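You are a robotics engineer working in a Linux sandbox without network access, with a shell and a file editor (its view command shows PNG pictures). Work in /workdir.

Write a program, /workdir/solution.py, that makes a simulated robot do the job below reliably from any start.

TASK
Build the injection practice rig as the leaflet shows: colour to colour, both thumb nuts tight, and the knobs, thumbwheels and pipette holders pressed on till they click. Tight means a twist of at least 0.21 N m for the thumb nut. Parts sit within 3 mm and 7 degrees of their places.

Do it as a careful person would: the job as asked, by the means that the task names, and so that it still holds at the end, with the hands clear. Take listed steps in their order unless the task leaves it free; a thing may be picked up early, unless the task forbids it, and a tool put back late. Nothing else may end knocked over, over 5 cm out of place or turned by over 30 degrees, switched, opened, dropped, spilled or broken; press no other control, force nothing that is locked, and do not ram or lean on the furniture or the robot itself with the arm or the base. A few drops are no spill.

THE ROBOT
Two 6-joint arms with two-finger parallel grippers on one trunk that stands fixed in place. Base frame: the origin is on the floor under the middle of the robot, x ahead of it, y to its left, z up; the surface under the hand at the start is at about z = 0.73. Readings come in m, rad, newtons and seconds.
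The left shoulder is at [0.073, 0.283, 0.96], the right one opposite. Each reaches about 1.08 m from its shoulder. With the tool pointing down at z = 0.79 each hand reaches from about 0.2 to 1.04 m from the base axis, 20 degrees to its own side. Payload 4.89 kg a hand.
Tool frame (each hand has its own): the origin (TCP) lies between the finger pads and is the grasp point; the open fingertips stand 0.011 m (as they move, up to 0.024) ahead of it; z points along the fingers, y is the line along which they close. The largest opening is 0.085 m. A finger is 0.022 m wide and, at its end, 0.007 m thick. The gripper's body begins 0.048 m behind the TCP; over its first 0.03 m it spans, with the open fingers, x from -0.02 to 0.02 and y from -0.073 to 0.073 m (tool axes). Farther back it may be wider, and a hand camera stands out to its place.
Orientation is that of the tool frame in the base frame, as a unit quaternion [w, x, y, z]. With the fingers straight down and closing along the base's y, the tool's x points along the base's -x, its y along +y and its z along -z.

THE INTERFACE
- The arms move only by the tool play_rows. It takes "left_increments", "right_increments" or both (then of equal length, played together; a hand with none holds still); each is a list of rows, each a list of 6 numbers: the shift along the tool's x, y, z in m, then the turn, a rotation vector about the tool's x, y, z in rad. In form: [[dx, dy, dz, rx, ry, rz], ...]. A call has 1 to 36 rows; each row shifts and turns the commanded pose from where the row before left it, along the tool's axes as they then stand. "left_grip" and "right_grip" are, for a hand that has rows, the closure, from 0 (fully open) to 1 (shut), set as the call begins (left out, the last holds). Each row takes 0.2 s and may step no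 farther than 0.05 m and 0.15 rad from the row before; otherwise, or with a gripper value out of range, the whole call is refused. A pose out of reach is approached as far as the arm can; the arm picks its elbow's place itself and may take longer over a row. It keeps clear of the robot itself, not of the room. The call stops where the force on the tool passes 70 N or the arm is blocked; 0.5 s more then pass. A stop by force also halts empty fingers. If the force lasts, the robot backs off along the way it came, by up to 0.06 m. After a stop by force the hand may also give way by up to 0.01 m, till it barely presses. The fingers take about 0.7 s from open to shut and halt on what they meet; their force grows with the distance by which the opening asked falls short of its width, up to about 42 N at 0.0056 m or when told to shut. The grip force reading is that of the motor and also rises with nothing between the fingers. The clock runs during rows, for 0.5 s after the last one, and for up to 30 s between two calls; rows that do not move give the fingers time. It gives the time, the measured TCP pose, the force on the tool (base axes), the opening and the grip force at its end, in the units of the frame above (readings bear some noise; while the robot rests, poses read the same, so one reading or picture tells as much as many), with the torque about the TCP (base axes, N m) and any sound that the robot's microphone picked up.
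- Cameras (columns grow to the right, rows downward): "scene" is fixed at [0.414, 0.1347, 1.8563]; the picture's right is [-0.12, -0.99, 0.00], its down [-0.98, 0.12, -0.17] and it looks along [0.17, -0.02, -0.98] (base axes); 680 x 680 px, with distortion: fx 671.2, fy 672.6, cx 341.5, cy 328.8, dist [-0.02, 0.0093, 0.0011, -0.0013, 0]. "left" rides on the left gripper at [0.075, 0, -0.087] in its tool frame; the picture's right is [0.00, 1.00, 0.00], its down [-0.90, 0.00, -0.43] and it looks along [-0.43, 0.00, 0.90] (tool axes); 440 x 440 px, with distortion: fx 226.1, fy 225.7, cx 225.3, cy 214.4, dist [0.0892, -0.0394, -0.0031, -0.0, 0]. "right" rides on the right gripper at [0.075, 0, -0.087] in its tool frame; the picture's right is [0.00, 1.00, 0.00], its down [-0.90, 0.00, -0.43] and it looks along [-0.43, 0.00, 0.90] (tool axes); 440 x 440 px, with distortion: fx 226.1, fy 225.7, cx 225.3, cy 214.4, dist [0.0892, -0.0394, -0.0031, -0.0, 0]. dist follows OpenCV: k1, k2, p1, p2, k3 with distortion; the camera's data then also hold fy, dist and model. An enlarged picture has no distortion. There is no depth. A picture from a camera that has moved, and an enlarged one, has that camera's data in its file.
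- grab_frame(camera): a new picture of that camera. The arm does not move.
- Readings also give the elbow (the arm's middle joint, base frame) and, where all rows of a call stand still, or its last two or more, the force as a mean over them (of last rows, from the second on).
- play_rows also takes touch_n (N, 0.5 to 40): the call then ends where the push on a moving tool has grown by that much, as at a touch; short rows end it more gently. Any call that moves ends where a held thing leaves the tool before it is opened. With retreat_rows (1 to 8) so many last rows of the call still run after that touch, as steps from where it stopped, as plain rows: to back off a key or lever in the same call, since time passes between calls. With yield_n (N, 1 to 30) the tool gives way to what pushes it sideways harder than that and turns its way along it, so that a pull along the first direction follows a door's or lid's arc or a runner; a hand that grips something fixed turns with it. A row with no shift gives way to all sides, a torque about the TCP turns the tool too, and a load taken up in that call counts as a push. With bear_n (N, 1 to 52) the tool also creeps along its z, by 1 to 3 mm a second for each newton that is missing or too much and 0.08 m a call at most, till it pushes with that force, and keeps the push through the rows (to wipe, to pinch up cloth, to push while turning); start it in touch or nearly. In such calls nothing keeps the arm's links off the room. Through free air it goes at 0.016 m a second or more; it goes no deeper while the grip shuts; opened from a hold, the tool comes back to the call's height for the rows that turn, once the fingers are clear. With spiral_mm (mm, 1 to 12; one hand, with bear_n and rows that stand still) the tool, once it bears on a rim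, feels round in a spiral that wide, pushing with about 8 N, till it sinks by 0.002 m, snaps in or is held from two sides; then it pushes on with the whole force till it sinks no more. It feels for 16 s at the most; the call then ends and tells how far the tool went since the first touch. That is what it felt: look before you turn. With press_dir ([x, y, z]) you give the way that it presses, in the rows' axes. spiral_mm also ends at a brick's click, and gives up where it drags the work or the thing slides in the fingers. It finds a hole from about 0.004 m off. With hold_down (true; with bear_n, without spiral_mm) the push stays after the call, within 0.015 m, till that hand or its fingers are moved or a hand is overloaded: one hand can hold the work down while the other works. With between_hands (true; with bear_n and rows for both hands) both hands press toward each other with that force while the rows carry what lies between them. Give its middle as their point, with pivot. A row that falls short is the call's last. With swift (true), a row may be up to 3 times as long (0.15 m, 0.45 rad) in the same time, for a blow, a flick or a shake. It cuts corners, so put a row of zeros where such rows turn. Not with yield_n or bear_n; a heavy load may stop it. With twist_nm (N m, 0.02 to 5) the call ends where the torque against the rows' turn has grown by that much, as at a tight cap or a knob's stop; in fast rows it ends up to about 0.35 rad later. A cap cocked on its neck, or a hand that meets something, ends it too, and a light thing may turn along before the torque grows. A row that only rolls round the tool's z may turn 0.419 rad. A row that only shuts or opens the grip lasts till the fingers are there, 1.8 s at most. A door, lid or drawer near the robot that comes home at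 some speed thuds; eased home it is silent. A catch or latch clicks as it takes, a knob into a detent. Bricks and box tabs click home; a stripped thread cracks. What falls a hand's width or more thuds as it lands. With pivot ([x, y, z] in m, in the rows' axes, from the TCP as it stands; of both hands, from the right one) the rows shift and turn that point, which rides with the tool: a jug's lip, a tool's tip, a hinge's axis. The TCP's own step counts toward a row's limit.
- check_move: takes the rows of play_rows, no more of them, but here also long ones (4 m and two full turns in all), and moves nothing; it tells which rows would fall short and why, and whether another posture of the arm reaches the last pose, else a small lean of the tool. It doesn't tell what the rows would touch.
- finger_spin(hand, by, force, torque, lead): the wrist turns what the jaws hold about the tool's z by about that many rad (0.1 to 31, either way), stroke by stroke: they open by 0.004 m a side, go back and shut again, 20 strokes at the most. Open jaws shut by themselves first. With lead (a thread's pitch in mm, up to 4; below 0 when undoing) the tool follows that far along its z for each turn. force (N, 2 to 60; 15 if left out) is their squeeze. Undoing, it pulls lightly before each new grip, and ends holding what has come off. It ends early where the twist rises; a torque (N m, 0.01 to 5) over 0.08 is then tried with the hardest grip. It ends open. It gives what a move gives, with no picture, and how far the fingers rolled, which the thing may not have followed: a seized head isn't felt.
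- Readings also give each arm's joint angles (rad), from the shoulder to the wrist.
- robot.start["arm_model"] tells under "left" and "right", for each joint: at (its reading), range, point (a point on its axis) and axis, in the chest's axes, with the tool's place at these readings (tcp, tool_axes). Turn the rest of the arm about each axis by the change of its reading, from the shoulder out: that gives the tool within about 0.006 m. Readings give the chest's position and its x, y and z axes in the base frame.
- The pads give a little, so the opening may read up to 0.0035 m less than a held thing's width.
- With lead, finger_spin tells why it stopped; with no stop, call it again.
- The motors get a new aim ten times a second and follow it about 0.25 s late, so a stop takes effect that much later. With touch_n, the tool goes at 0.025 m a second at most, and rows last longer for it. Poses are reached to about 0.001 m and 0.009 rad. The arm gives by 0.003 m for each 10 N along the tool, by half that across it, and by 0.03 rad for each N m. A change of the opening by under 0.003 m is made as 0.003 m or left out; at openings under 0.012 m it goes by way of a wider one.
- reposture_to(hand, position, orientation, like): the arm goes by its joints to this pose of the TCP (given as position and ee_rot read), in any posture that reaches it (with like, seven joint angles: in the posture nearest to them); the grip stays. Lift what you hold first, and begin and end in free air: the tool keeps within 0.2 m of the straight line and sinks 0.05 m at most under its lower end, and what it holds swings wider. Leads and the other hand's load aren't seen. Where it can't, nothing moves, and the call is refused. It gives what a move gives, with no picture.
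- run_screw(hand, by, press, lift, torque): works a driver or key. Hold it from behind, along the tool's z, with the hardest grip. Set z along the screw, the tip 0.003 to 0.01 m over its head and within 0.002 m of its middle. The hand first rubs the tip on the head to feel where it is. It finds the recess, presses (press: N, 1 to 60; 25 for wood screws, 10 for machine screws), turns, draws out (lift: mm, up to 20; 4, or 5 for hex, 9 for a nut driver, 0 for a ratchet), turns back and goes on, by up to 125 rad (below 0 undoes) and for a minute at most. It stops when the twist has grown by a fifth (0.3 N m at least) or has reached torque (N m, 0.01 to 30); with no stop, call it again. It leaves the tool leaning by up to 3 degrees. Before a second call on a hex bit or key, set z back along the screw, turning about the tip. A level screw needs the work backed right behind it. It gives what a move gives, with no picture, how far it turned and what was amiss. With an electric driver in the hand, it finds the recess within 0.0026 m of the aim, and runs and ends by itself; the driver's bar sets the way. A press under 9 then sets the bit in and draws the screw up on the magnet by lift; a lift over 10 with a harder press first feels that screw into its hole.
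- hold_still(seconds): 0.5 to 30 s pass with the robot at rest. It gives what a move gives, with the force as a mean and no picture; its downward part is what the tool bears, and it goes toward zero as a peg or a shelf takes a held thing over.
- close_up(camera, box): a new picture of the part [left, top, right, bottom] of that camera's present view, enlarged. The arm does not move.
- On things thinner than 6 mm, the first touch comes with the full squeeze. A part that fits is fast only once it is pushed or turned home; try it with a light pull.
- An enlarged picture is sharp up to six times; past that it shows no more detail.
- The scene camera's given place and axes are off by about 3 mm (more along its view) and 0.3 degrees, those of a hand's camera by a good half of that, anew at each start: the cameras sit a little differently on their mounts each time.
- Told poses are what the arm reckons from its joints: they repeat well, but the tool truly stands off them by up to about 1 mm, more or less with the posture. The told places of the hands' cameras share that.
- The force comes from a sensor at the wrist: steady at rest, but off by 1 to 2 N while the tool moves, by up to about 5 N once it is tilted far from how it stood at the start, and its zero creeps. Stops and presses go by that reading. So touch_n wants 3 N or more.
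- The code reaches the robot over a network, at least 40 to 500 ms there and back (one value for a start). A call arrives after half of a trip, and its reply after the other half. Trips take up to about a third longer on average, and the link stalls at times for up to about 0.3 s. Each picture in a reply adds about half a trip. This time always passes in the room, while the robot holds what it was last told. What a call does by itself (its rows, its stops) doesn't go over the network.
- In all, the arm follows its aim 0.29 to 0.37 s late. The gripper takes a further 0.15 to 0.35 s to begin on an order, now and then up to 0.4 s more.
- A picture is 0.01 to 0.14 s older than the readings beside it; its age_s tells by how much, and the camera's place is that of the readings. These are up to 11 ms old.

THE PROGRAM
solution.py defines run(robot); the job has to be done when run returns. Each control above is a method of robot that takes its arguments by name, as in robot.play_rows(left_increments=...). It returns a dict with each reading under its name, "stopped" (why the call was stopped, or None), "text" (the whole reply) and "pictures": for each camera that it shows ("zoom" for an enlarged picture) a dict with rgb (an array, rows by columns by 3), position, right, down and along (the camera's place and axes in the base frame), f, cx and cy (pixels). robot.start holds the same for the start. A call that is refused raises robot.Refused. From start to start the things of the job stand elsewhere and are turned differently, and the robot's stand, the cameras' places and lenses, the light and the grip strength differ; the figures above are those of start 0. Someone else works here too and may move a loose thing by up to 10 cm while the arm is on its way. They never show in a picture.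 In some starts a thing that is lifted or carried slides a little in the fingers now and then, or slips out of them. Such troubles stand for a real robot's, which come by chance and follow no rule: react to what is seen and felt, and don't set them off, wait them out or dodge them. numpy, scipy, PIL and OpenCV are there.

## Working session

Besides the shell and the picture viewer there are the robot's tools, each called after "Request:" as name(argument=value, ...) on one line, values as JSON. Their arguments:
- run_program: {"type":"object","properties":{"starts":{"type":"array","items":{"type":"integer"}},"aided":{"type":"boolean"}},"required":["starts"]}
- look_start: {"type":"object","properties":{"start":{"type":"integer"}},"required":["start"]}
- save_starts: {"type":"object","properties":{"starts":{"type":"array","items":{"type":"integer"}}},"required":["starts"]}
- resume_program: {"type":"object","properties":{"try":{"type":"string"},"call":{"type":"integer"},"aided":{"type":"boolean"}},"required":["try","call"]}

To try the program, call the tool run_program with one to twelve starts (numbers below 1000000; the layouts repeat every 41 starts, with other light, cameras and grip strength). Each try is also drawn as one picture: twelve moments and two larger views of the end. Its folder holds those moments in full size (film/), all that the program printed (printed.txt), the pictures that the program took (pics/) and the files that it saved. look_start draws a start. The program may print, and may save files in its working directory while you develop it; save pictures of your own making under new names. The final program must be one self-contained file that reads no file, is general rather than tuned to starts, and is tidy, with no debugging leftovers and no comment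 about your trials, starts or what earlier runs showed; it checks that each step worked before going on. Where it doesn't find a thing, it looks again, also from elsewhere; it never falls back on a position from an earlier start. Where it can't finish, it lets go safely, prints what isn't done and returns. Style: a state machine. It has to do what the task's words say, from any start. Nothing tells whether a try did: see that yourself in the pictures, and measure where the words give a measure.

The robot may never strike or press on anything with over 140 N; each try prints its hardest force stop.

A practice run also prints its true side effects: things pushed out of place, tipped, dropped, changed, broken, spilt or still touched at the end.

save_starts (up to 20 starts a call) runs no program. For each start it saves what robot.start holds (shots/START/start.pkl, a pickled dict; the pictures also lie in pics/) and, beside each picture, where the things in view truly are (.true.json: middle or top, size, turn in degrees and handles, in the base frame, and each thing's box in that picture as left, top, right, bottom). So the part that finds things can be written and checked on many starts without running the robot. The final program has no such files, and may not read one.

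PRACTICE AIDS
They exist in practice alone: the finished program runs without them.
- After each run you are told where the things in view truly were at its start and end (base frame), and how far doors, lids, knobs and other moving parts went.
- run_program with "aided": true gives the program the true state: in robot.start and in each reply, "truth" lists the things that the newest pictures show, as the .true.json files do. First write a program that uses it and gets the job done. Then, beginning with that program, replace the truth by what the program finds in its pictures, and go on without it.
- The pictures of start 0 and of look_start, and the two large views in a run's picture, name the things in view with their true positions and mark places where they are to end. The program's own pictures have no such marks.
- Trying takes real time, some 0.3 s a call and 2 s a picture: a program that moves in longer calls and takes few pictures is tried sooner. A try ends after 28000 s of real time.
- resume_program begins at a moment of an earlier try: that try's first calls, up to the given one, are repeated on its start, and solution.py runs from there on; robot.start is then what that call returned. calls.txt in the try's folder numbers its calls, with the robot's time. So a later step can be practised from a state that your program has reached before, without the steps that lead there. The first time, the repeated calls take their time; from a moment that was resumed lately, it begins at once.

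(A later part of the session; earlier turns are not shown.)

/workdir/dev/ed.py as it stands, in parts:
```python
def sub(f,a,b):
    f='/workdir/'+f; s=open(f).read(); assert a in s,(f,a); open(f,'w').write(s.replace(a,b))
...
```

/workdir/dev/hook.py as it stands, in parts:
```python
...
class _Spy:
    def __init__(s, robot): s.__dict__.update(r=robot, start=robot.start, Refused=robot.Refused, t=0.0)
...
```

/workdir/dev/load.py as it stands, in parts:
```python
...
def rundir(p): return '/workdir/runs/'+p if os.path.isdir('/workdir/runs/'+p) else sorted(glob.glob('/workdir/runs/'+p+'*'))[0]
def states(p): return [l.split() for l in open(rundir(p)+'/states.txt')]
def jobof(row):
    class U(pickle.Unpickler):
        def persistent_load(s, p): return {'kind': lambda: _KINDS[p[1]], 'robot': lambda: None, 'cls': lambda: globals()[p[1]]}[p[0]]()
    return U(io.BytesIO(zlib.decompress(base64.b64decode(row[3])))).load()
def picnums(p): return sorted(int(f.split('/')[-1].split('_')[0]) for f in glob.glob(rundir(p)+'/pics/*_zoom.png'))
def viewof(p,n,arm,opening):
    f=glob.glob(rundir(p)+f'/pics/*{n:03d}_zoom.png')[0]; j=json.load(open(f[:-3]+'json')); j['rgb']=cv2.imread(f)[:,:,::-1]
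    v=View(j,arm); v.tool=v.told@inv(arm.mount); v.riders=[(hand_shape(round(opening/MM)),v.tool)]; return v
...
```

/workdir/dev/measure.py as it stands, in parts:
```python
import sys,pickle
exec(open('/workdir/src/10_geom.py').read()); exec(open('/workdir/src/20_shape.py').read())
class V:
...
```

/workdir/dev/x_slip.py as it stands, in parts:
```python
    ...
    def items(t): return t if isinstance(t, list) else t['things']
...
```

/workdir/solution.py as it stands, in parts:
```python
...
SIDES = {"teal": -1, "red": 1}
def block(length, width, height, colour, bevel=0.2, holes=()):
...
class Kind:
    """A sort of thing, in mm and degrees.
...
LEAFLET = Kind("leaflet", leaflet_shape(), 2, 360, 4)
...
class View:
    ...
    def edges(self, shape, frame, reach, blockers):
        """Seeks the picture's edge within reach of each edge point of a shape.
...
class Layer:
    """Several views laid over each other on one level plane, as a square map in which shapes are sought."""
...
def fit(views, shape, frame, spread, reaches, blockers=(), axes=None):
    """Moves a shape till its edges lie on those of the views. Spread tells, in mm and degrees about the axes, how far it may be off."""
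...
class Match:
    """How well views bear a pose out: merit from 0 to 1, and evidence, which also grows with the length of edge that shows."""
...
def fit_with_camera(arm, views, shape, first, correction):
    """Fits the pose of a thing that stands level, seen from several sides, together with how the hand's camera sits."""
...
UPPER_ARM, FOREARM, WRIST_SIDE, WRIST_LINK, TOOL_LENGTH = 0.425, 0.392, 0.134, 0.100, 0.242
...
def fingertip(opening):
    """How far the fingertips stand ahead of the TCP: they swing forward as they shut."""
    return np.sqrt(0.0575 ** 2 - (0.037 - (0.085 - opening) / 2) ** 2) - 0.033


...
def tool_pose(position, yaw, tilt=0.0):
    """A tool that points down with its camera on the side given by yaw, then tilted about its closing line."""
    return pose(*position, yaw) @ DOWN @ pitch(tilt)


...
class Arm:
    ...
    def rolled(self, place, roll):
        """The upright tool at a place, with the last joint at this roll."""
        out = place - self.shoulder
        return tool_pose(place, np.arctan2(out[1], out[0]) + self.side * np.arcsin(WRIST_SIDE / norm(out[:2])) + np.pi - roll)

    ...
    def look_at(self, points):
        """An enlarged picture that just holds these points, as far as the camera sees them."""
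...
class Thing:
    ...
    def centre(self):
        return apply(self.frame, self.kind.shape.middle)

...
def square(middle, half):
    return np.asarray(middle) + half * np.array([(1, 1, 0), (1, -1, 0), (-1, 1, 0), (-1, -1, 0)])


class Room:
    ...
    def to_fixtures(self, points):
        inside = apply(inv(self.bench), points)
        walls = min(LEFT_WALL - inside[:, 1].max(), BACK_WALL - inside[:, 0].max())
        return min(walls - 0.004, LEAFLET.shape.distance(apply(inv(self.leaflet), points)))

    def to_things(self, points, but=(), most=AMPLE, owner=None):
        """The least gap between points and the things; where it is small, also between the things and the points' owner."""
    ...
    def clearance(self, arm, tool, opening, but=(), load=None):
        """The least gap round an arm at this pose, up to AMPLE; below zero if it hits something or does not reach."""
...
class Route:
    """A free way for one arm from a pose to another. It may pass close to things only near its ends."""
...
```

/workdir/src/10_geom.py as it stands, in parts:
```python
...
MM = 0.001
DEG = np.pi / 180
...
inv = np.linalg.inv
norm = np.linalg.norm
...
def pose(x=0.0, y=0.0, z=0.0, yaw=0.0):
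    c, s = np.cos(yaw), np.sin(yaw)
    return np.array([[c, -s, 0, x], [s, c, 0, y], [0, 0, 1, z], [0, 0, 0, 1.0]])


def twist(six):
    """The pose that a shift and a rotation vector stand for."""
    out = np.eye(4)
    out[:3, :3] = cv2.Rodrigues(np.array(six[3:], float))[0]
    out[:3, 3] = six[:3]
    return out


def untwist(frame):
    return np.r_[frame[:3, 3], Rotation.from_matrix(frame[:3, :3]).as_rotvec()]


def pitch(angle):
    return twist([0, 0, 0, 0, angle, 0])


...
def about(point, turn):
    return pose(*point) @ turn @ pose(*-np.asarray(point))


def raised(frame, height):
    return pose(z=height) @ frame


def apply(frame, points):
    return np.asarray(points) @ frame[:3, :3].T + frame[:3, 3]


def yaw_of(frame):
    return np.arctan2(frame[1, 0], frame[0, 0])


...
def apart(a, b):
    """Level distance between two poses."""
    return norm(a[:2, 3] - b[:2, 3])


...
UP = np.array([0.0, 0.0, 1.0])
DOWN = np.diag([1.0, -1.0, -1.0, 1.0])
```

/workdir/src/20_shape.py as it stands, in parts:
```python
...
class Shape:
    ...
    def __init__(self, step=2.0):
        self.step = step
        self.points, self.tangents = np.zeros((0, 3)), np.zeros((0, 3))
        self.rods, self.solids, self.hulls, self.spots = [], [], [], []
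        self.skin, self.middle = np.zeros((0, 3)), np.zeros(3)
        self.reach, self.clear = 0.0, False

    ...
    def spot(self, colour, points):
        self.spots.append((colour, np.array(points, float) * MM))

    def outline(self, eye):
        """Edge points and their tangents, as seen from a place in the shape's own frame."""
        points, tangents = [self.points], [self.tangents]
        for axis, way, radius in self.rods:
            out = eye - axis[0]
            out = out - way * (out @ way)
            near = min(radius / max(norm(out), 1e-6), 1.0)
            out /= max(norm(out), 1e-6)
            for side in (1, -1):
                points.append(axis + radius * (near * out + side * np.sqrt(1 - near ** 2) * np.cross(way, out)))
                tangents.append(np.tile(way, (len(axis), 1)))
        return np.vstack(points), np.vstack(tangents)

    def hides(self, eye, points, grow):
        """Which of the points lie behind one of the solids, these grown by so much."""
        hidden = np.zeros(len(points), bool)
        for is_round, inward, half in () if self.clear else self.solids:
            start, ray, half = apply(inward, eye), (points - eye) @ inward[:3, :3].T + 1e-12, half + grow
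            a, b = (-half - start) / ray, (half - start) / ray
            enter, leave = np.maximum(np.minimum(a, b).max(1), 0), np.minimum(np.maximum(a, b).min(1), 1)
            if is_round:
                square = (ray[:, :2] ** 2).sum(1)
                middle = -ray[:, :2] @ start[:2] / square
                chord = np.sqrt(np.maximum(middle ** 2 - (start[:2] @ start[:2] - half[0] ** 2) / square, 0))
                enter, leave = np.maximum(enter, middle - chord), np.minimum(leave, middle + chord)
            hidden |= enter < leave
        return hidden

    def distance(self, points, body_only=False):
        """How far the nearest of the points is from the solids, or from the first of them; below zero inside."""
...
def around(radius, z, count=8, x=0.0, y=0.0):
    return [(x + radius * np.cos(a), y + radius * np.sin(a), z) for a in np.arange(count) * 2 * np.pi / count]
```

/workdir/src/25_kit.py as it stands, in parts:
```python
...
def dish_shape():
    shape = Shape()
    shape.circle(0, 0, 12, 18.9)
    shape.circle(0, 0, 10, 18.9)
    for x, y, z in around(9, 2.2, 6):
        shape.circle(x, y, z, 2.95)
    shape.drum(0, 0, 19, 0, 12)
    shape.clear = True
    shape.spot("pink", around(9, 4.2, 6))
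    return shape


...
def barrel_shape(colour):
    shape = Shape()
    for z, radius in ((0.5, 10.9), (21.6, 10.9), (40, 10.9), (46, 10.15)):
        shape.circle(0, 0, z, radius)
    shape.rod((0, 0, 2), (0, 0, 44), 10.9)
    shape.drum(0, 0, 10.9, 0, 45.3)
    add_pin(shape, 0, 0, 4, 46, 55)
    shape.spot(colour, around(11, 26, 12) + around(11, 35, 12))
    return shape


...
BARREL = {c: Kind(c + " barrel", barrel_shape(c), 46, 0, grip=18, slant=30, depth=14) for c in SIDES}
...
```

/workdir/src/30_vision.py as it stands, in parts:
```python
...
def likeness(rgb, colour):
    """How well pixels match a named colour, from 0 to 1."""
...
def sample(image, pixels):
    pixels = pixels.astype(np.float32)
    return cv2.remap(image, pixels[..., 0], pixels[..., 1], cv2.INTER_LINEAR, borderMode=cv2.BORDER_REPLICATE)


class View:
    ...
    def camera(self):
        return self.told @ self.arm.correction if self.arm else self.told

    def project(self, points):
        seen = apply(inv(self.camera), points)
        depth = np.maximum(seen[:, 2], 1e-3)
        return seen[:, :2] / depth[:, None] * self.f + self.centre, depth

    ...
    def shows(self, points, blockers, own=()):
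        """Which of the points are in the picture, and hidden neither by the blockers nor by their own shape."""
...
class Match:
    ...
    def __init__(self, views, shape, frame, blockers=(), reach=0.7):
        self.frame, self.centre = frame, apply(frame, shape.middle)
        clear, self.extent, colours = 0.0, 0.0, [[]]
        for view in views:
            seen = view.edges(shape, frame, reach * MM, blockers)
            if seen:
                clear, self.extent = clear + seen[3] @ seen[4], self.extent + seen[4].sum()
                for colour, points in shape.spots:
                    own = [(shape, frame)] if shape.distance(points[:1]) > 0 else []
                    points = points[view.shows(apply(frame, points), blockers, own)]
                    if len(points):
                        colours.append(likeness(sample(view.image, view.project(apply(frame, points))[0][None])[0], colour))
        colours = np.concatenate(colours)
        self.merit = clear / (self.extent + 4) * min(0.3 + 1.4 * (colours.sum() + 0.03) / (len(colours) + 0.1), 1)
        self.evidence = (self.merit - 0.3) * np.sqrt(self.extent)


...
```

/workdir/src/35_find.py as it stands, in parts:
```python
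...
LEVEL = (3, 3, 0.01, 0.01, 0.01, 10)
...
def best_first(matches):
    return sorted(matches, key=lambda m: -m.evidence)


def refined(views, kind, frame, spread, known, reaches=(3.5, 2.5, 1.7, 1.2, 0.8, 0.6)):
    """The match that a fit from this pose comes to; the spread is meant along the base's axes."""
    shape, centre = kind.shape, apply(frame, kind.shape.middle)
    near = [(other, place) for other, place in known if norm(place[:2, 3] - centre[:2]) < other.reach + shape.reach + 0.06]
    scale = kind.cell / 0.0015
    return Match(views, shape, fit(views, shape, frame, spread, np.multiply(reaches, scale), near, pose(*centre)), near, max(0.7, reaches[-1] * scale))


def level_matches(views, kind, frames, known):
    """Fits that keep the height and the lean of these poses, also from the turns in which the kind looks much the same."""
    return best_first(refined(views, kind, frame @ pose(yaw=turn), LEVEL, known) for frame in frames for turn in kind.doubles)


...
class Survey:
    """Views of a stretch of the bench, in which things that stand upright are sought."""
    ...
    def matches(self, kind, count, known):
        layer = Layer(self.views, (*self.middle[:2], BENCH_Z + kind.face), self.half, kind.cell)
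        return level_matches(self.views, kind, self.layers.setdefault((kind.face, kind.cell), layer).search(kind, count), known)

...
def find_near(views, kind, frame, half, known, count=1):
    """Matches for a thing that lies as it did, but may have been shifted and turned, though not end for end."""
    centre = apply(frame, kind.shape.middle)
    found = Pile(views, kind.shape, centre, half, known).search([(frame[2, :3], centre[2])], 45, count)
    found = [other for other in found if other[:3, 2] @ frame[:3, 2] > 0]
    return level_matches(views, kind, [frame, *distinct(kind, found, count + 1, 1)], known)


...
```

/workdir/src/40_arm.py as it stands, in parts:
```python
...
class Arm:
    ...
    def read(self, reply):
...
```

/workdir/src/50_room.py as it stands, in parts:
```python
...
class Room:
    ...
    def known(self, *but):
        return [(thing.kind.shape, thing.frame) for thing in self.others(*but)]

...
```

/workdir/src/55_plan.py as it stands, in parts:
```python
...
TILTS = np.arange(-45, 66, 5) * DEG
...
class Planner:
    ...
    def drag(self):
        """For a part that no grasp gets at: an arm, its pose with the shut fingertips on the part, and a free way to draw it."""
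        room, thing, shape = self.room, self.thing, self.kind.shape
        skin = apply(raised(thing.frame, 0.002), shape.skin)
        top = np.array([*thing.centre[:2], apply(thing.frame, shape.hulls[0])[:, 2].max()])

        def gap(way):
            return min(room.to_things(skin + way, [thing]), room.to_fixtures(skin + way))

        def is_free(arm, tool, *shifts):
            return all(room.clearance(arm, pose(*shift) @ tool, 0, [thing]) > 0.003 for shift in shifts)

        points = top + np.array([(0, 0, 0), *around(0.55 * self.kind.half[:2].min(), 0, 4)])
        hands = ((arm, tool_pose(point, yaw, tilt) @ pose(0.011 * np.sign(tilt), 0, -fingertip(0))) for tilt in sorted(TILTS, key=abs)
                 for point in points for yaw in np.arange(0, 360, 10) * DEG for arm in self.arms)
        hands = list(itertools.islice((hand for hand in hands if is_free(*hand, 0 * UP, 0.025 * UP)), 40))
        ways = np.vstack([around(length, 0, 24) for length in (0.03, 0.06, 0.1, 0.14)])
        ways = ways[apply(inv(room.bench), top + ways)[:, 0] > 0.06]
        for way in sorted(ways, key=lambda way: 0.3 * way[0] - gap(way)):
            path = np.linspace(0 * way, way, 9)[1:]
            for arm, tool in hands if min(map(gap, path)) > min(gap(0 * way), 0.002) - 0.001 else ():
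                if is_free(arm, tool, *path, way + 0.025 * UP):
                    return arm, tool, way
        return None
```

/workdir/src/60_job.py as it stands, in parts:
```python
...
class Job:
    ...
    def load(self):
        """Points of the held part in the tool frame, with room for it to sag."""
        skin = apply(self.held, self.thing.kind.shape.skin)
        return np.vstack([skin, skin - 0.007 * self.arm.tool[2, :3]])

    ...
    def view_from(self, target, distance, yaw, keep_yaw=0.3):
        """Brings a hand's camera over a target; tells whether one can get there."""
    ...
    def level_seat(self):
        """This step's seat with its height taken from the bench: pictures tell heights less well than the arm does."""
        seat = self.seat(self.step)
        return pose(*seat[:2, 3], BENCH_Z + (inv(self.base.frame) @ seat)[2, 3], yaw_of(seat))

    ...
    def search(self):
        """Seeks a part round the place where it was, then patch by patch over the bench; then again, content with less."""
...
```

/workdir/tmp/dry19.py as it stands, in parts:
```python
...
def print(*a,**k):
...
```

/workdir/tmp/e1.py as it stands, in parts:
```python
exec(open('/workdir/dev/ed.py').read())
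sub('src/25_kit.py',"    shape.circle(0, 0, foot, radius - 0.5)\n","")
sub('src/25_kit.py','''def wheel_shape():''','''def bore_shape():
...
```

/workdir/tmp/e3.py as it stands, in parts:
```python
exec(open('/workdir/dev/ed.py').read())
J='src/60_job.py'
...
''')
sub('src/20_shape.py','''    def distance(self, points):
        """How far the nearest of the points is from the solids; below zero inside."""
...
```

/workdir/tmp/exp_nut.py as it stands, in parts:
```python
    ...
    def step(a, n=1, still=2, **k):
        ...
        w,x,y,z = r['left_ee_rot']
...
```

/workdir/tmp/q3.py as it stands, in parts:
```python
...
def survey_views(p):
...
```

View /workdir/tmp/a.png

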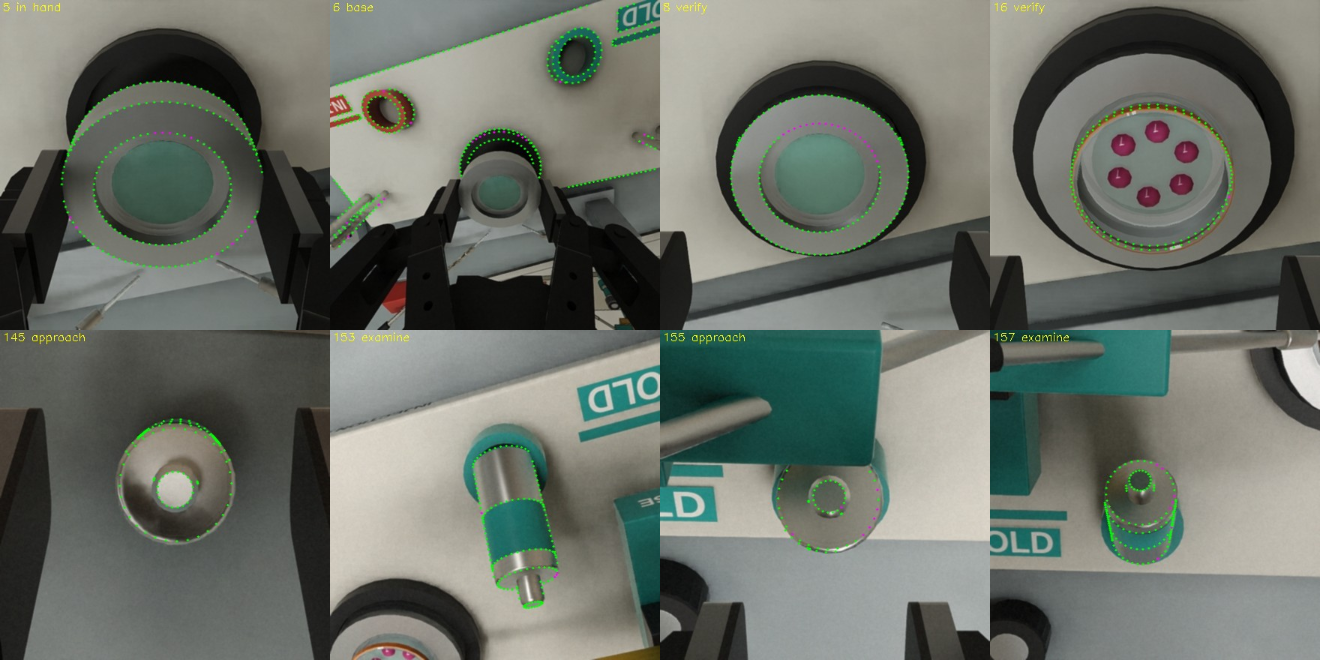

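```bash
cd /workdir && python - <<'E'
exec(open('dev/ed.py').read())
sub('src/20_shape.py','self.reach, self.clear = 0.0, False','self.reach, self.is_clear, self.is_banded = 0.0, False, False')
sub('src/20_shape.py','() if self.clear else','() if self.is_clear else')
sub('src/25_kit.py','shape.clear = True','shape.is_clear = True')
sub('src/25_kit.py','''    shape.spot(colour, around(11, 26, 12)''','''    shape.is_banded = True
    shape.spot(colour, around(11, 26, 12)''')
sub('src/20_shape.py','''    def outline(self, eye):''','''    def spots_from(self, eye):
        """The coloured spots that count from a place: of a band round a drum, only those that face it."""
        for colour, points in self.spots:
            if self.is_banded:
                facing = ((eye - points) * points)[:, :2].sum(1) / norm(points[:, :2], axis=1)
                points = points[facing > 0.15 * norm(eye - self.middle)]
            yield colour, points

    def outline(self, eye):''')
sub('src/30_vision.py','''                for colour, points in shape.spots:
                    own = [(shape, frame)] if shape.distance(points[:1]) > 0 else []
                    points = points[view.shows(apply(frame, points), blockers, own)]
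                    if len(points):
                        colours.append(likeness(sample(view.image, view.project(apply(frame, points))[0][None])[0], colour))
''','''                for colour, points in shape.spots_from(apply(inv(frame), view.camera[:3, 3])):
                    points = apply(frame, points)
                    pixels = view.project(points)[0][view.shows(points, blockers)]
                    if len(pixels):
                        colours.append(likeness(sample(view.image, pixels[None])[0], colour))
''')
E
cat > tmp/q5.py <<'E'
exec(open('/workdir/tmp/q3.py').read().split("if __name__")[0])
for run in sys.argv[1:]:
    rows=states(run); d=rundir(run); calls=[int(l.split()[0]) for l in open(d+'/calls.txt') if 'close_up' in l]; nums=picnums(run); out=run
    for a,b in zip(rows,rows[1:]):
        if a[1]=='approach' and 'barrel' in a[2]:
            ja,jb=jobof(a),jobof(b); n=[n for c,n in zip(calls,nums) if c>int(a[0])][0]
            v=viewof(run,n,ja.grasp.arm,ja.grasp.opening); t=ja.thing
            m=find_near([v],t.kind,t.frame,0.02,ja.room.known(t))[0]
            out+=f' {m.merit:.2f}/{apart(m.frame,t.frame)*1000:.1f}'
    j,views=survey_views(run)
    for k in BARREL.values():
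        ms=Survey(views,apply(j.room.bench,[0.36,0.28,0]),0.56).matches(k,20,[(t.kind.shape,t.frame) for t in j.room.things[:4]])
        out+=' | '+' '.join(f'{x:.2f}' for x in sorted((m.merit for m in ms),reverse=True)[:3])
    print(out,flush=True)
E
(python tmp/q5.py 035_start47 035_start41 035_start42 034_start22 & python tmp/q5.py 035_start44 035_start45 035_start51 035_start53; wait)
```

```text
035_start44 0.82/0.8 0.82/0.9 | 0.81 0.25 0.16 | 0.82 0.53 0.41
035_start47 0.63/0.9 0.85/0.4 0.51/1.2 0.88/0.2 0.91/0.7 | 0.72 0.25 0.24 | 0.79 0.22 0.19
035_start45 0.83/1.3 0.82/0.5 | 0.78 0.48 0.24 | 0.80 0.48 0.24
035_start41 0.82/0.3 0.86/0.8 | 0.83 0.24 0.23 | 0.80 0.48 0.25
035_start51 0.87/1.0 0.87/0.6 | 0.70 0.24 0.21 | 0.78 0.25 0.21
035_start42 0.91/1.3 0.88/0.2 | 0.83 0.24 0.18 | 0.80 0.48 0.25
035_start53 0.83/0.9 0.83/0.7 | 0.77 0.50 0.24 | 0.79 0.51 0.23
034_start22 0.64/0.1 0.92/0.2 | 0.80 0.24 0.15 | 0.78 0.24 0.15
```

```bash
cd /workdir && grep -nE '^.{121,}' src/*.py | grep -v 'self.trace(' | sed 's|src/||'
```

```text
20_shape.py:46:        grid = np.stack(np.meshgrid(*[np.linspace(-1, 1, int(2 * h / MM / grain) + 2) for h in half]), -1).reshape(-1, 3)
25_kit.py:189:    def __init__(self, name, shape, face, turn, cell=1.5, doubles=(0,), rest=0, grip=3, slant=0, depth=0, spare=0, button=None):
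25_kit.py:205:RISER = Kind("riser", block(44, 26, 14, "grey", 0.4, [(10, 0, 4.88), (-10, 0, 3.99)]), 13, 180, doubles=(0, 180), depth=78, spare=7)
30_vision.py:107:            self.cache[name, cell] = cv2.GaussianBlur(self.cache[name], (0, 0), width) * np.float32(5 * width if name == "edges" else 1)
30_vision.py:155:                                                     flags=cv2.INTER_LINEAR | cv2.WARP_INVERSE_MAP) for n in ("open", name))
30_vision.py:165:        return [-edges[..., 0] * np.float32(np.cos(a)) - edges[..., 1] * np.float32(np.sin(a)) for a in np.arange(8) * np.pi / 4]
30_vision.py:188:            images = [bins[i] for i in np.rint((headings + yaw) * 8 / np.pi).astype(int) % 8] + [colours[c] for c, _ in spots]
30_vision.py:203:    """Layers at all heights over one patch, and the relief of the known things on it: for a shape that may lie anyhow."""
30_vision.py:222:        hulls = [(apply(frame, hull) - self.ground.corner) / self.cell for shape, frame in known for hull in shape.hulls]
30_vision.py:230:        """With this direction of the shape up, from its middle: edges that show from above, their headings, and its underside."""
30_vision.py:245:        """The likeliest poses, best first. A lie is the shape's direction that is up, and the height of its middle (None: on the relief)."""
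30_vision.py:262:                starts = (np.rint(apply(turn, np.vstack([points, spots])) / cell).astype(int) + margin) @ (1, size, stride)
30_vision.py:264:                score = sum(share / len(part) * part.sum(0, np.int16) for share, part in zip((0.007, 0.003), np.split(votes, [len(points)])))
30_vision.py:275:    """Moves a shape till its edges lie on those of the views. Spread tells, in mm and degrees about the axes, how far it may be off."""
30_vision.py:293:    """For edges that were seen: how they move with a shift and turn about the axes, how far they are off, and their weights."""
30_vision.py:301:    """How well views bear a pose out: merit from 0 to 1, and evidence, which also grows with the length of edge that shows."""
30_vision.py:322:    stiffness = 1 / (np.array([20, 20, 0.001, 0.02, 0.02, 5, 2, 2, 2, 0.25, 0.25, 0.25]) * np.repeat([MM, DEG] * 2, 3)) ** 2
30_vision.py:342:        fits = [fit_with_camera(arm, views, shape, frame @ pose(*shift), correction) for shift in ((0, 0, 0), *around(0.006, 0, 4))]
35_find.py:16:    near = [(other, place) for other, place in known if norm(place[:2, 3] - centre[:2]) < other.reach + shape.reach + 0.06]
35_find.py:18:    return Match(views, shape, fit(views, shape, frame, spread, np.multiply(reaches, scale), near, pose(*centre)), near, max(0.7, reaches[-1] * scale))
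35_find.py:22:    """Fits that keep the height and the lean of these poses, also from the turns in which the kind looks much the same."""
35_find.py:23:    return best_first(refined(views, kind, frame @ pose(yaw=turn), LEVEL, known) for frame in frames for turn in kind.doubles)
35_find.py:34:              for frame in layer.search(LEAFLET, 8, yaw_of(bench) + np.arange(-18, 18, 0.7) * DEG) for slide in (-0.016, 0, 0.016)]
35_find.py:46:        return level_matches(self.views, kind, self.layers.setdefault((kind.face, kind.cell), layer).search(kind, count), known)
35_find.py:59:              Layer(views, apply(end, kind.face * UP), 0.04, kind.cell).search(kind, 2, yaw_of(end) + np.arange(-15, 16, 5) * DEG)]
35_find.py:77:        match = Match(views, kind.shape, fit(views, kind.shape, raised(tool @ held, -slide), spread, (2, 1.2, 0.7, 0.5, 0.4), (), tool), (), 0.4)
35_find.py:112:    """Matches for a thing that may lie in any way on the bench or on the known things, or stand upright at any height."""
35_find.py:123:        frames = [match.frame @ about(kind.shape.middle, twist(change)) for match in matches[:count] for change in changes]
40_arm.py:120:        return tool_pose(place, np.arctan2(out[1], out[0]) + self.side * np.arcsin(WRIST_SIDE / norm(out[:2])) + np.pi - roll)
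40_arm.py:155:        """Goes straight from goal to goal. The arm lands best after a last row of a few mm, so each leg ends with one."""
40_arm.py:172:        """Goes so far against a direction, slowly at first and at last; gives the distance left where it touched something."""
50_room.py:10:    """One thing of the kit and its pose. It is lost while that pose is in doubt, and seated once it belongs to the rig."""
50_room.py:58:        """The least gap between points and the things; where it is small, also between the things and the points' owner."""
50_room.py:90:        runs = itertools.groupby(rolls, lambda roll: self.clearance(arm, raised(arm.rolled(place, roll), 0.004), opening, but) > 0.007)
50_room.py:121:        """Straight if it can be, else over the top and as low as can be, else by way of the open space before the shoulder."""
55_plan.py:37:    """The tool in a pinch's frame, with the fingertips' lower corner so deep; and how far the pads then reach over the part."""
55_plan.py:41:    face = apply(inv(tool), np.array(list(itertools.product(np.linspace(-1, 1, 13), [0], np.linspace(-1, 1, 5)))) * touched)
55_plan.py:46:    """A way to take a part: the tool in its frame, the opening and the direction for coming in, and where it is to be put."""
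55_plan.py:70:        self.room, self.arms, self.thing, self.kind, self.seat, self.failed = room, arms, thing, thing.kind, seat, failed
55_plan.py:94:            gaps = (self.room.clearance(arm, raised(tool, height), opening, [self.thing]) for height in (0, 0.007, kind.depth + 0.03))
55_plan.py:100:        """The grasps that cost less than the limit for a purpose, cheapest first, whether there is room for them or not."""
55_plan.py:110:            price += sum(apart(hand, tool) < 0.05 and norm(untwist(inv(hand @ DOWN) @ tool)[3:]) < 0.4 for tool in self.failed)
55_plan.py:141:            off_centre = abs(shift * pinch.frame[0, 0] - self.kind.button[0]) if self.kind.button and not self.kind.is_round else 0
55_plan.py:185:        """A clear place on the bench, roomy and near, where this grasp can put the part and the next one can take it."""
55_plan.py:200:            return all(room.clearance(grasp.arm, tool, grasp.width + 0.012, [self.thing], skin) > 0.005 for tool in tools)
55_plan.py:221:        """For a part that no grasp gets at: an arm, its pose with the shut fingertips on the part, and a free way to draw it."""
55_plan.py:233:        hands = ((arm, tool_pose(point, yaw, tilt) @ pose(0.011 * np.sign(tilt), 0, -fingertip(0))) for tilt in sorted(TILTS, key=abs)
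60_job.py:93:        corners = Route(self.room, arm, [arm.tool, *lift][-1], goal, max(opening or 0, arm.opening), but, load).corners()
60_job.py:195:        found = [(match, kind) for kind, count in wanted.items() for match in bench.matches(kind, count + 19, room.known())]
60_job.py:198:            if wanted[kind] and match.merit > 0.45 and min(room.to_things(0.7 * skin + 0.3 * match.centre), room.to_fixtures(skin)) > 0:
60_job.py:204:            step.thing = min((t for t in spare if t.kind is step.kind), key=lambda t: SIDES.get(step.side, 0) * t.frame[1, 3])
60_job.py:220:        """Seeks a part round the place where it was, then patch by patch over the bench; then again, content with less."""
60_job.py:224:        patches = sorted((p for p in patches if apply(inv(room.leaflet), p)[0] < 0.03 or room.to_fixtures(p[None]) > 0.05),
60_job.py:228:            views = [self.arm.look_at(square(middle + 0.02 * UP, 0.125)) for aim in ((0.06, 0, 0), (-0.1, 0.12, 0), (-0.1, -0.12, 0))
60_job.py:236:                matches = [match for match in matches if norm(match.centre - matches[0].centre) > 0.025 and match.merit > 0.55]
60_job.py:244:        views = [self.arm.look_at(square(centre, extent)) for turn in (0, 110, -110) if self.view_from(centre, 0.08, yaw + turn * DEG, 1)]
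60_job.py:355:        """Puts the part on a free spot of the bench; unless it was just being shifted upright, looks how it lies there."""
60_job.py:381:        if self.step.support and self.room.clearance(self.arm, aside, self.grasp.width, [self.thing], self.load()) > 0.01:
60_job.py:402:            match = best_first(refined(views, under.kind, under.frame @ pose(yaw=play * DEG), (1, 1, 0.01, 0.01, 0.01, 1.5),
60_job.py:430:        """Pushes the held part straight down; where it neither clicks nor sinks, feels for the way in and pushes harder."""
60_job.py:442:        """Draws the part off its seat for another go. Where it sticks, or was well on twice, lets go to see how it settles."""
60_job.py:454:        place = [*(arm.tool if self.held is None else arm.tool @ self.held)[:2, 3], self.level_seat()[2, 3] + 0.0075 + fingertip(width)]
60_job.py:579:        left += [step.name + " (pressed, but no click)" for step in self.steps if step.is_done and step.needs_fastening and not step.is_fast]
```

```bash
cd /workdir && cp -r src tmp/src_before_tidy && cat > tmp/tidy.py <<'E'
R={}
def L(f,n,new): R.setdefault(f,{})[n]=new
L('20_shape',46,'''        ticks = [np.linspace(-1, 1, int(2 * h / MM / grain) + 2) for h in half]
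        grid = np.stack(np.meshgrid(*ticks), -1).reshape(-1, 3)''')
L('25_kit',189,'''    def __init__(self, name, shape, face, turn, cell=1.5, doubles=(0,), rest=0,
                 grip=3, slant=0, depth=0, spare=0, button=None):''')
L('25_kit',205,'''RISER = Kind("riser", block(44, 26, 14, "grey", 0.4, [(10, 0, 4.88), (-10, 0, 3.99)]), 13, 180, doubles=(0, 180),
             depth=78, spare=7)''')
v='30_vision'
L(v,107,'''            gain = np.float32(5 * width if name == "edges" else 1)
            self.cache[name, cell] = cv2.GaussianBlur(self.cache[name], (0, 0), width) * gain''')
L(v,155,'''                                                     flags=cv2.INTER_LINEAR | cv2.WARP_INVERSE_MAP)
                                 for n in ("open", name))''')
L(v,165,'''        return [-edges[..., 0] * np.float32(np.cos(a)) - edges[..., 1] * np.float32(np.sin(a))
                for a in np.arange(8) * np.pi / 4]''')
L(v,188,'''            images = [bins[i] for i in np.rint((headings + yaw) * 8 / np.pi).astype(int) % 8]
            images += [colours[c] for c, _ in spots]''')
L(v,203,'''    """Layers at all heights over a patch, and the relief of the known things on it: for a shape that lies anyhow."""''')
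L(v,222,'''        hulls = [(apply(frame, hull) - self.ground.corner) / self.cell
                 for shape, frame in known for hull in shape.hulls]''')
L(v,230,'''        """With this direction up, from the shape's middle: edges seen from above, their headings, the underside."""''')
L(v,245,'''        """The likeliest poses, best first.

        A lie is the shape's direction that is up, and the height of its middle (None: resting on the relief).
        """''')
L(v,262,'''                offsets = np.rint(apply(turn, np.vstack([points, spots])) / cell).astype(int) + margin
                starts = offsets @ (1, size, stride)''')
L(v,264,'''                score = sum(share / len(part) * part.sum(0, np.int16)
                            for share, part in zip((0.007, 0.003), np.split(votes, [len(points)])))''')
L(v,275,'''    """Moves a shape till its edges lie on those of the views.

    Spread tells, in mm and degrees about the axes, how far it may be off; reaches, how far each round seeks for edges.
    """''')
L(v,293,'''    """For edges that were seen: how they move with a shift and turn about the axes, their offsets and weights."""''')
L(v,301,'''    """How well views bear a pose out: merit from 0 to 1, and evidence, which also grows with the edge in sight."""''')
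L(v,322,'''    spread = np.array([20, 20, 0.001, 0.02, 0.02, 5, 2, 2, 2, 0.25, 0.25, 0.25])
    stiffness = 1 / (spread * np.repeat([MM, DEG] * 2, 3)) ** 2''')
L(v,342,'''        fits = [fit_with_camera(arm, views, shape, frame @ pose(*shift), correction)
                for shift in ((0, 0, 0), *around(0.006, 0, 4))]''')
v='35_find'
L(v,16,'''    near = [(other, place) for other, place in known
            if norm(place[:2, 3] - centre[:2]) < other.reach + shape.reach + 0.06]''')
L(v,18,'''    frame = fit(views, shape, frame, spread, np.multiply(reaches, scale), near, pose(*centre))
    return Match(views, shape, frame, near, max(0.7, reaches[-1] * scale))''')
L(v,22,'''    """Fits that keep the height and lean of these poses, also from the turns in which the kind looks much the same."""''')
L(v,23,'''    return best_first(refined(views, kind, frame @ pose(yaw=turn), LEVEL, known)
                      for frame in frames for turn in kind.doubles)''')
L(v,34,'''              for frame in layer.search(LEAFLET, 8, yaw_of(bench) + np.arange(-18, 18, 0.7) * DEG)
              for slide in (-0.016, 0, 0.016)]''')
L(v,46,'''        layer = self.layers.setdefault((kind.face, kind.cell), layer)
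        return level_matches(self.views, kind, layer.search(kind, count), known)''')
L(v,58,'''    layers = [Layer(views, apply(end, kind.face * UP), 0.04, kind.cell) for end in ends]
    frames = [frame @ pitch(4 * DEG) for end, layer in zip(ends, layers)''')
L(v,59,'''              for frame in layer.search(kind, 2, yaw_of(end) + np.arange(-15, 16, 5) * DEG)]''')
L(v,77,'''        frame = fit(views, kind.shape, raised(tool @ held, -slide), spread, (2, 1.2, 0.7, 0.5, 0.4), (), tool)
        match = Match(views, kind.shape, frame, (), 0.4)''')
L(v,112,'''    """Matches for a thing that may lie anyhow on the bench or on the known things, or stand upright at any height."""''')
L(v,123,'''        frames = [match.frame @ about(kind.shape.middle, twist(change))
                  for match in matches[:count] for change in changes]''')
v='40_arm'
L(v,120,'''        pan = np.arctan2(out[1], out[0]) + self.side * np.arcsin(WRIST_SIDE / norm(out[:2]))
        return tool_pose(place, pan + np.pi - roll)''')
L(v,155,'''        """Goes straight from goal to goal. Each leg ends with a row of a few mm, so that the arm lands well."""''')
L(v,172,'''        """Goes so far against a direction, slowly at first and at last; gives the distance left at a touch."""''')
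v='50_room'
L(v,10,'''    """A thing of the kit and its pose. It is lost while that is in doubt, and seated once it belongs to the rig."""''')
L(v,58,'''        """The least gap between points and the things; where it is small, also from the things to the points' owner."""''')
L(v,90,'''        runs = itertools.groupby(
            rolls, lambda roll: self.clearance(arm, raised(arm.rolled(place, roll), 0.004), opening, but) > 0.007)''')
L(v,121,'''        """Straight if it can be, else over the top and as low as can be, else by way of the open space."""''')
v='55_plan'
L(v,37,'''    """The tool in a pinch's frame, with the fingertips' lower corner so deep; and the pads' overlap with the part."""''')
L(v,41,'''    grid = np.array(list(itertools.product(np.linspace(-1, 1, 13), [0], np.linspace(-1, 1, 5))))
    face = apply(inv(tool), grid * touched)''')
L(v,46,'''    """A way to take a part: the tool in its frame, the opening and direction for coming in, and a spot to put it."""''')
L(v,70,'''        self.room, self.arms, self.thing, self.kind = room, arms, thing, thing.kind
        self.seat, self.failed = seat, failed''')
L(v,94,'''            gaps = (self.room.clearance(arm, raised(tool, height), opening, [self.thing])
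                    for height in (0, 0.007, kind.depth + 0.03))''')
L(v,100,'''        """The grasps that cost less than the limit for a purpose, cheapest first, whether there is room or not."""''')
L(v,110,'''            price += sum(apart(hand, tool) < 0.05 and norm(untwist(inv(hand @ DOWN) @ tool)[3:]) < 0.4
                         for tool in self.failed)''')
L(v,141,'''            has_button = self.kind.button and not self.kind.is_round
            off_centre = abs(shift * pinch.frame[0, 0] - self.kind.button[0]) if has_button else 0''')
L(v,185,'''        """A clear place on the bench, roomy and near, where this grasp can put the part and the next can take it."""''')
L(v,200,'''            return all(room.clearance(grasp.arm, tool, grasp.width + 0.012, [self.thing], skin) > 0.005
                       for tool in tools)''')
L(v,221,'''        """For a part that no grasp gets at: an arm, its pose with the shut fingertips on it, and a way to draw it."""''')
L(v,233,'''        hands = ((arm, tool_pose(point, yaw, tilt) @ pose(0.011 * np.sign(tilt), 0, -fingertip(0)))
                 for tilt in sorted(TILTS, key=abs) for point in points''')
L(v,234,'''                 for yaw in np.arange(0, 360, 10) * DEG for arm in self.arms)''')
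v='60_job'
L(v,93,'''        start = [arm.tool, *lift][-1]
        corners = Route(self.room, arm, start, goal, max(opening or 0, arm.opening), but, load).corners()''')
L(v,195,'''        found = [(match, kind) for kind, count in wanted.items()
                 for match in bench.matches(kind, count + 19, room.known())]''')
L(v,198,'''            is_apart = min(room.to_things(0.7 * skin + 0.3 * match.centre), room.to_fixtures(skin)) > 0
            if wanted[kind] and match.merit > 0.45 and is_apart:''')
L(v,204,'''            step.thing = min((thing for thing in spare if thing.kind is step.kind),
                             key=lambda thing: SIDES.get(step.side, 0) * thing.frame[1, 3])''')
L(v,220,'''        """Seeks a part round its last place, then patch by patch over the bench; then again, content with less."""''')
L(v,224,'''        patches = sorted((patch for patch in patches
                          if apply(inv(room.leaflet), patch)[0] < 0.03 or room.to_fixtures(patch[None]) > 0.05),''')
L(v,225,'''                         key=lambda patch: norm(patch - last))''')
L(v,228,'''            views = [self.arm.look_at(square(middle + 0.02 * UP, 0.125))
                     for aim in ((0.06, 0, 0), (-0.1, 0.12, 0), (-0.1, -0.12, 0))''')
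L(v,236,'''                matches = [match for match in matches
                           if norm(match.centre - matches[0].centre) > 0.025 and match.merit > 0.55]''')
L(v,244,'''        views = [self.arm.look_at(square(centre, extent)) for turn in (0, 110, -110)
                 if self.view_from(centre, 0.08, yaw + turn * DEG, 1)]''')
L(v,355,'''        """Puts the part on a free spot of the bench; unless it was just shifted upright, looks how it lies there."""''')
L(v,381,'''        gap = self.room.clearance(self.arm, aside, self.grasp.width, [self.thing], self.load())
        if self.step.support and gap > 0.01:''')
L(v,402,'''            frames = [under.frame @ pose(yaw=play * DEG) for play in (0, -2.5, 2.5)]
            match = best_first(refined(views, under.kind, frame, (1, 1, 0.01, 0.01, 0.01, 1.5), room.known(under),''')
L(v,403,'''                                       (1.7, 1.2, 0.7, 0.5)) for frame in frames)[0]''')
L(v,430,'''        """Pushes the held part straight down; where it neither clicks nor sinks, feels round and pushes harder."""''')
L(v,442,'''        """Draws the part off for another go. Where it sticks, or was well on twice, lets go to see how it settles."""''')
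L(v,454,'''        axis = (arm.tool if self.held is None else arm.tool @ self.held)[:2, 3]
        place = [*axis, self.level_seat()[2, 3] + 0.0075 + fingertip(width)]''')
L(v,579,'''        left += [step.name + " (pressed, but no click)" for step in self.steps
                 if step.is_done and step.needs_fastening and not step.is_fast]''')
for f,d in R.items():
    ls=open(f'tmp/src_before_tidy/{f}.py').read().split('\n')
    for n,new in d.items(): ls[n-1]=new
    open(f'src/{f}.py','w').write('\n'.join(ls))
s=open('tmp/src_before_tidy/10_geom.py').read()
open('src/10_geom.py','w').write('''"""Builds the injection practice rig as its leaflet shows.

The parts are found by fitting models of their edges to the pictures of the hands' cameras. A state machine (Job) then
goes through the leaflet: it takes a part, measures it and its seat, lowers it by feel, screws or presses it home, and
looks at the result. A part that slips or has been moved is sought again and, if it has fallen over, stood up.
"""

'''+s)
E
python tmp/tidy.py && ./final.sh && awk 'length>120' solution.py; diff tmp/src_before_tidy/35_find.py src/35_find.py | grep -A8 '^58'; diff tmp/src_before_tidy/60_job.py src/60_job.py | grep -A8 -E '^(224|402)'; diff tmp/src_before_tidy/55_plan.py src/55_plan.py | grep -A8 '^233'; ./build.sh dev/hook.py; cat dev/dry2.sh; dev/dry2.sh 0.1 0 3 | cut -c1-200 | tail
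```

```text
58,59c63,65
<     frames = [frame @ pitch(4 * DEG) for end in ends for frame in
<               Layer(views, apply(end, kind.face * UP), 0.04, kind.cell).search(kind, 2, yaw_of(end) + np.arange(-15, 16, 5) * DEG)]
---
>     layers = [Layer(views, apply(end, kind.face * UP), 0.04, kind.cell) for end in ends]
>     frames = [frame @ pitch(4 * DEG) for end, layer in zip(ends, layers)
>               for frame in layer.search(kind, 2, yaw_of(end) + np.arange(-15, 16, 5) * DEG)]
77c83,84
<         match = Match(views, kind.shape, fit(views, kind.shape, raised(tool @ held, -slide), spread, (2, 1.2, 0.7, 0.5, 0.4), (), tool), (), 0.4)
224,225c228,230
<         patches = sorted((p for p in patches if apply(inv(room.leaflet), p)[0] < 0.03 or room.to_fixtures(p[None]) > 0.05),
<                          key=lambda p: norm(p - last))
---
>         patches = sorted((patch for patch in patches
>                           if apply(inv(room.leaflet), patch)[0] < 0.03 or room.to_fixtures(patch[None]) > 0.05),
>                          key=lambda patch: norm(patch - last))
228c233,234
<             views = [self.arm.look_at(square(middle + 0.02 * UP, 0.125)) for aim in ((0.06, 0, 0), (-0.1, 0.12, 0), (-0.1, -0.12, 0))
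--
402,403c411,413
<             match = best_first(refined(views, under.kind, under.frame @ pose(yaw=play * DEG), (1, 1, 0.01, 0.01, 0.01, 1.5),
<                                        room.known(under), (1.7, 1.2, 0.7, 0.5)) for play in (0, -2.5, 2.5))[0]
---
>             frames = [under.frame @ pose(yaw=play * DEG) for play in (0, -2.5, 2.5)]
>             match = best_first(refined(views, under.kind, frame, (1, 1, 0.01, 0.01, 0.01, 1.5), room.known(under),
>                                        (1.7, 1.2, 0.7, 0.5)) for frame in frames)[0]
430c440
<         """Pushes the held part straight down; where it neither clicks nor sinks, feels for the way in and pushes harder."""
233,234c239,241
<         hands = ((arm, tool_pose(point, yaw, tilt) @ pose(0.011 * np.sign(tilt), 0, -fingertip(0))) for tilt in sorted(TILTS, key=abs)
<                  for point in points for yaw in np.arange(0, 360, 10) * DEG for arm in self.arms)
---
>         hands = ((arm, tool_pose(point, yaw, tilt) @ pose(0.011 * np.sign(tilt), 0, -fingertip(0)))
>                  for tilt in sorted(TILTS, key=abs) for point in points
>                  for yaw in np.arange(0, 360, 10) * DEG for arm in self.arms)
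#!/bin/bash
# dry2.sh rate first last
cd /workdir; timeout 570 python dev/dry.py $1 $(seq $2 2 $3) > tmp/o1 2>&1 & timeout 570 python dev/dry.py $1 $(seq $(($2+1)) 2 $3) > tmp/o2 2>&1; wait; cat tmp/o1 tmp/o2 | sort -n -s
0 32s rows 2718 high 95/140 set x2 drop:nut0 set  drop:holder0 set x2
1 26s rows 2274 high 107/145 set  drop:knob1 drop:thumbwheel0 set 
2 23s rows 2392 high 102/193 set x3 drop:thumbwheel-1 set x2
3 47s rows 2540 high 102/194 drop:riser0 set  drop:riser0 set x4
```

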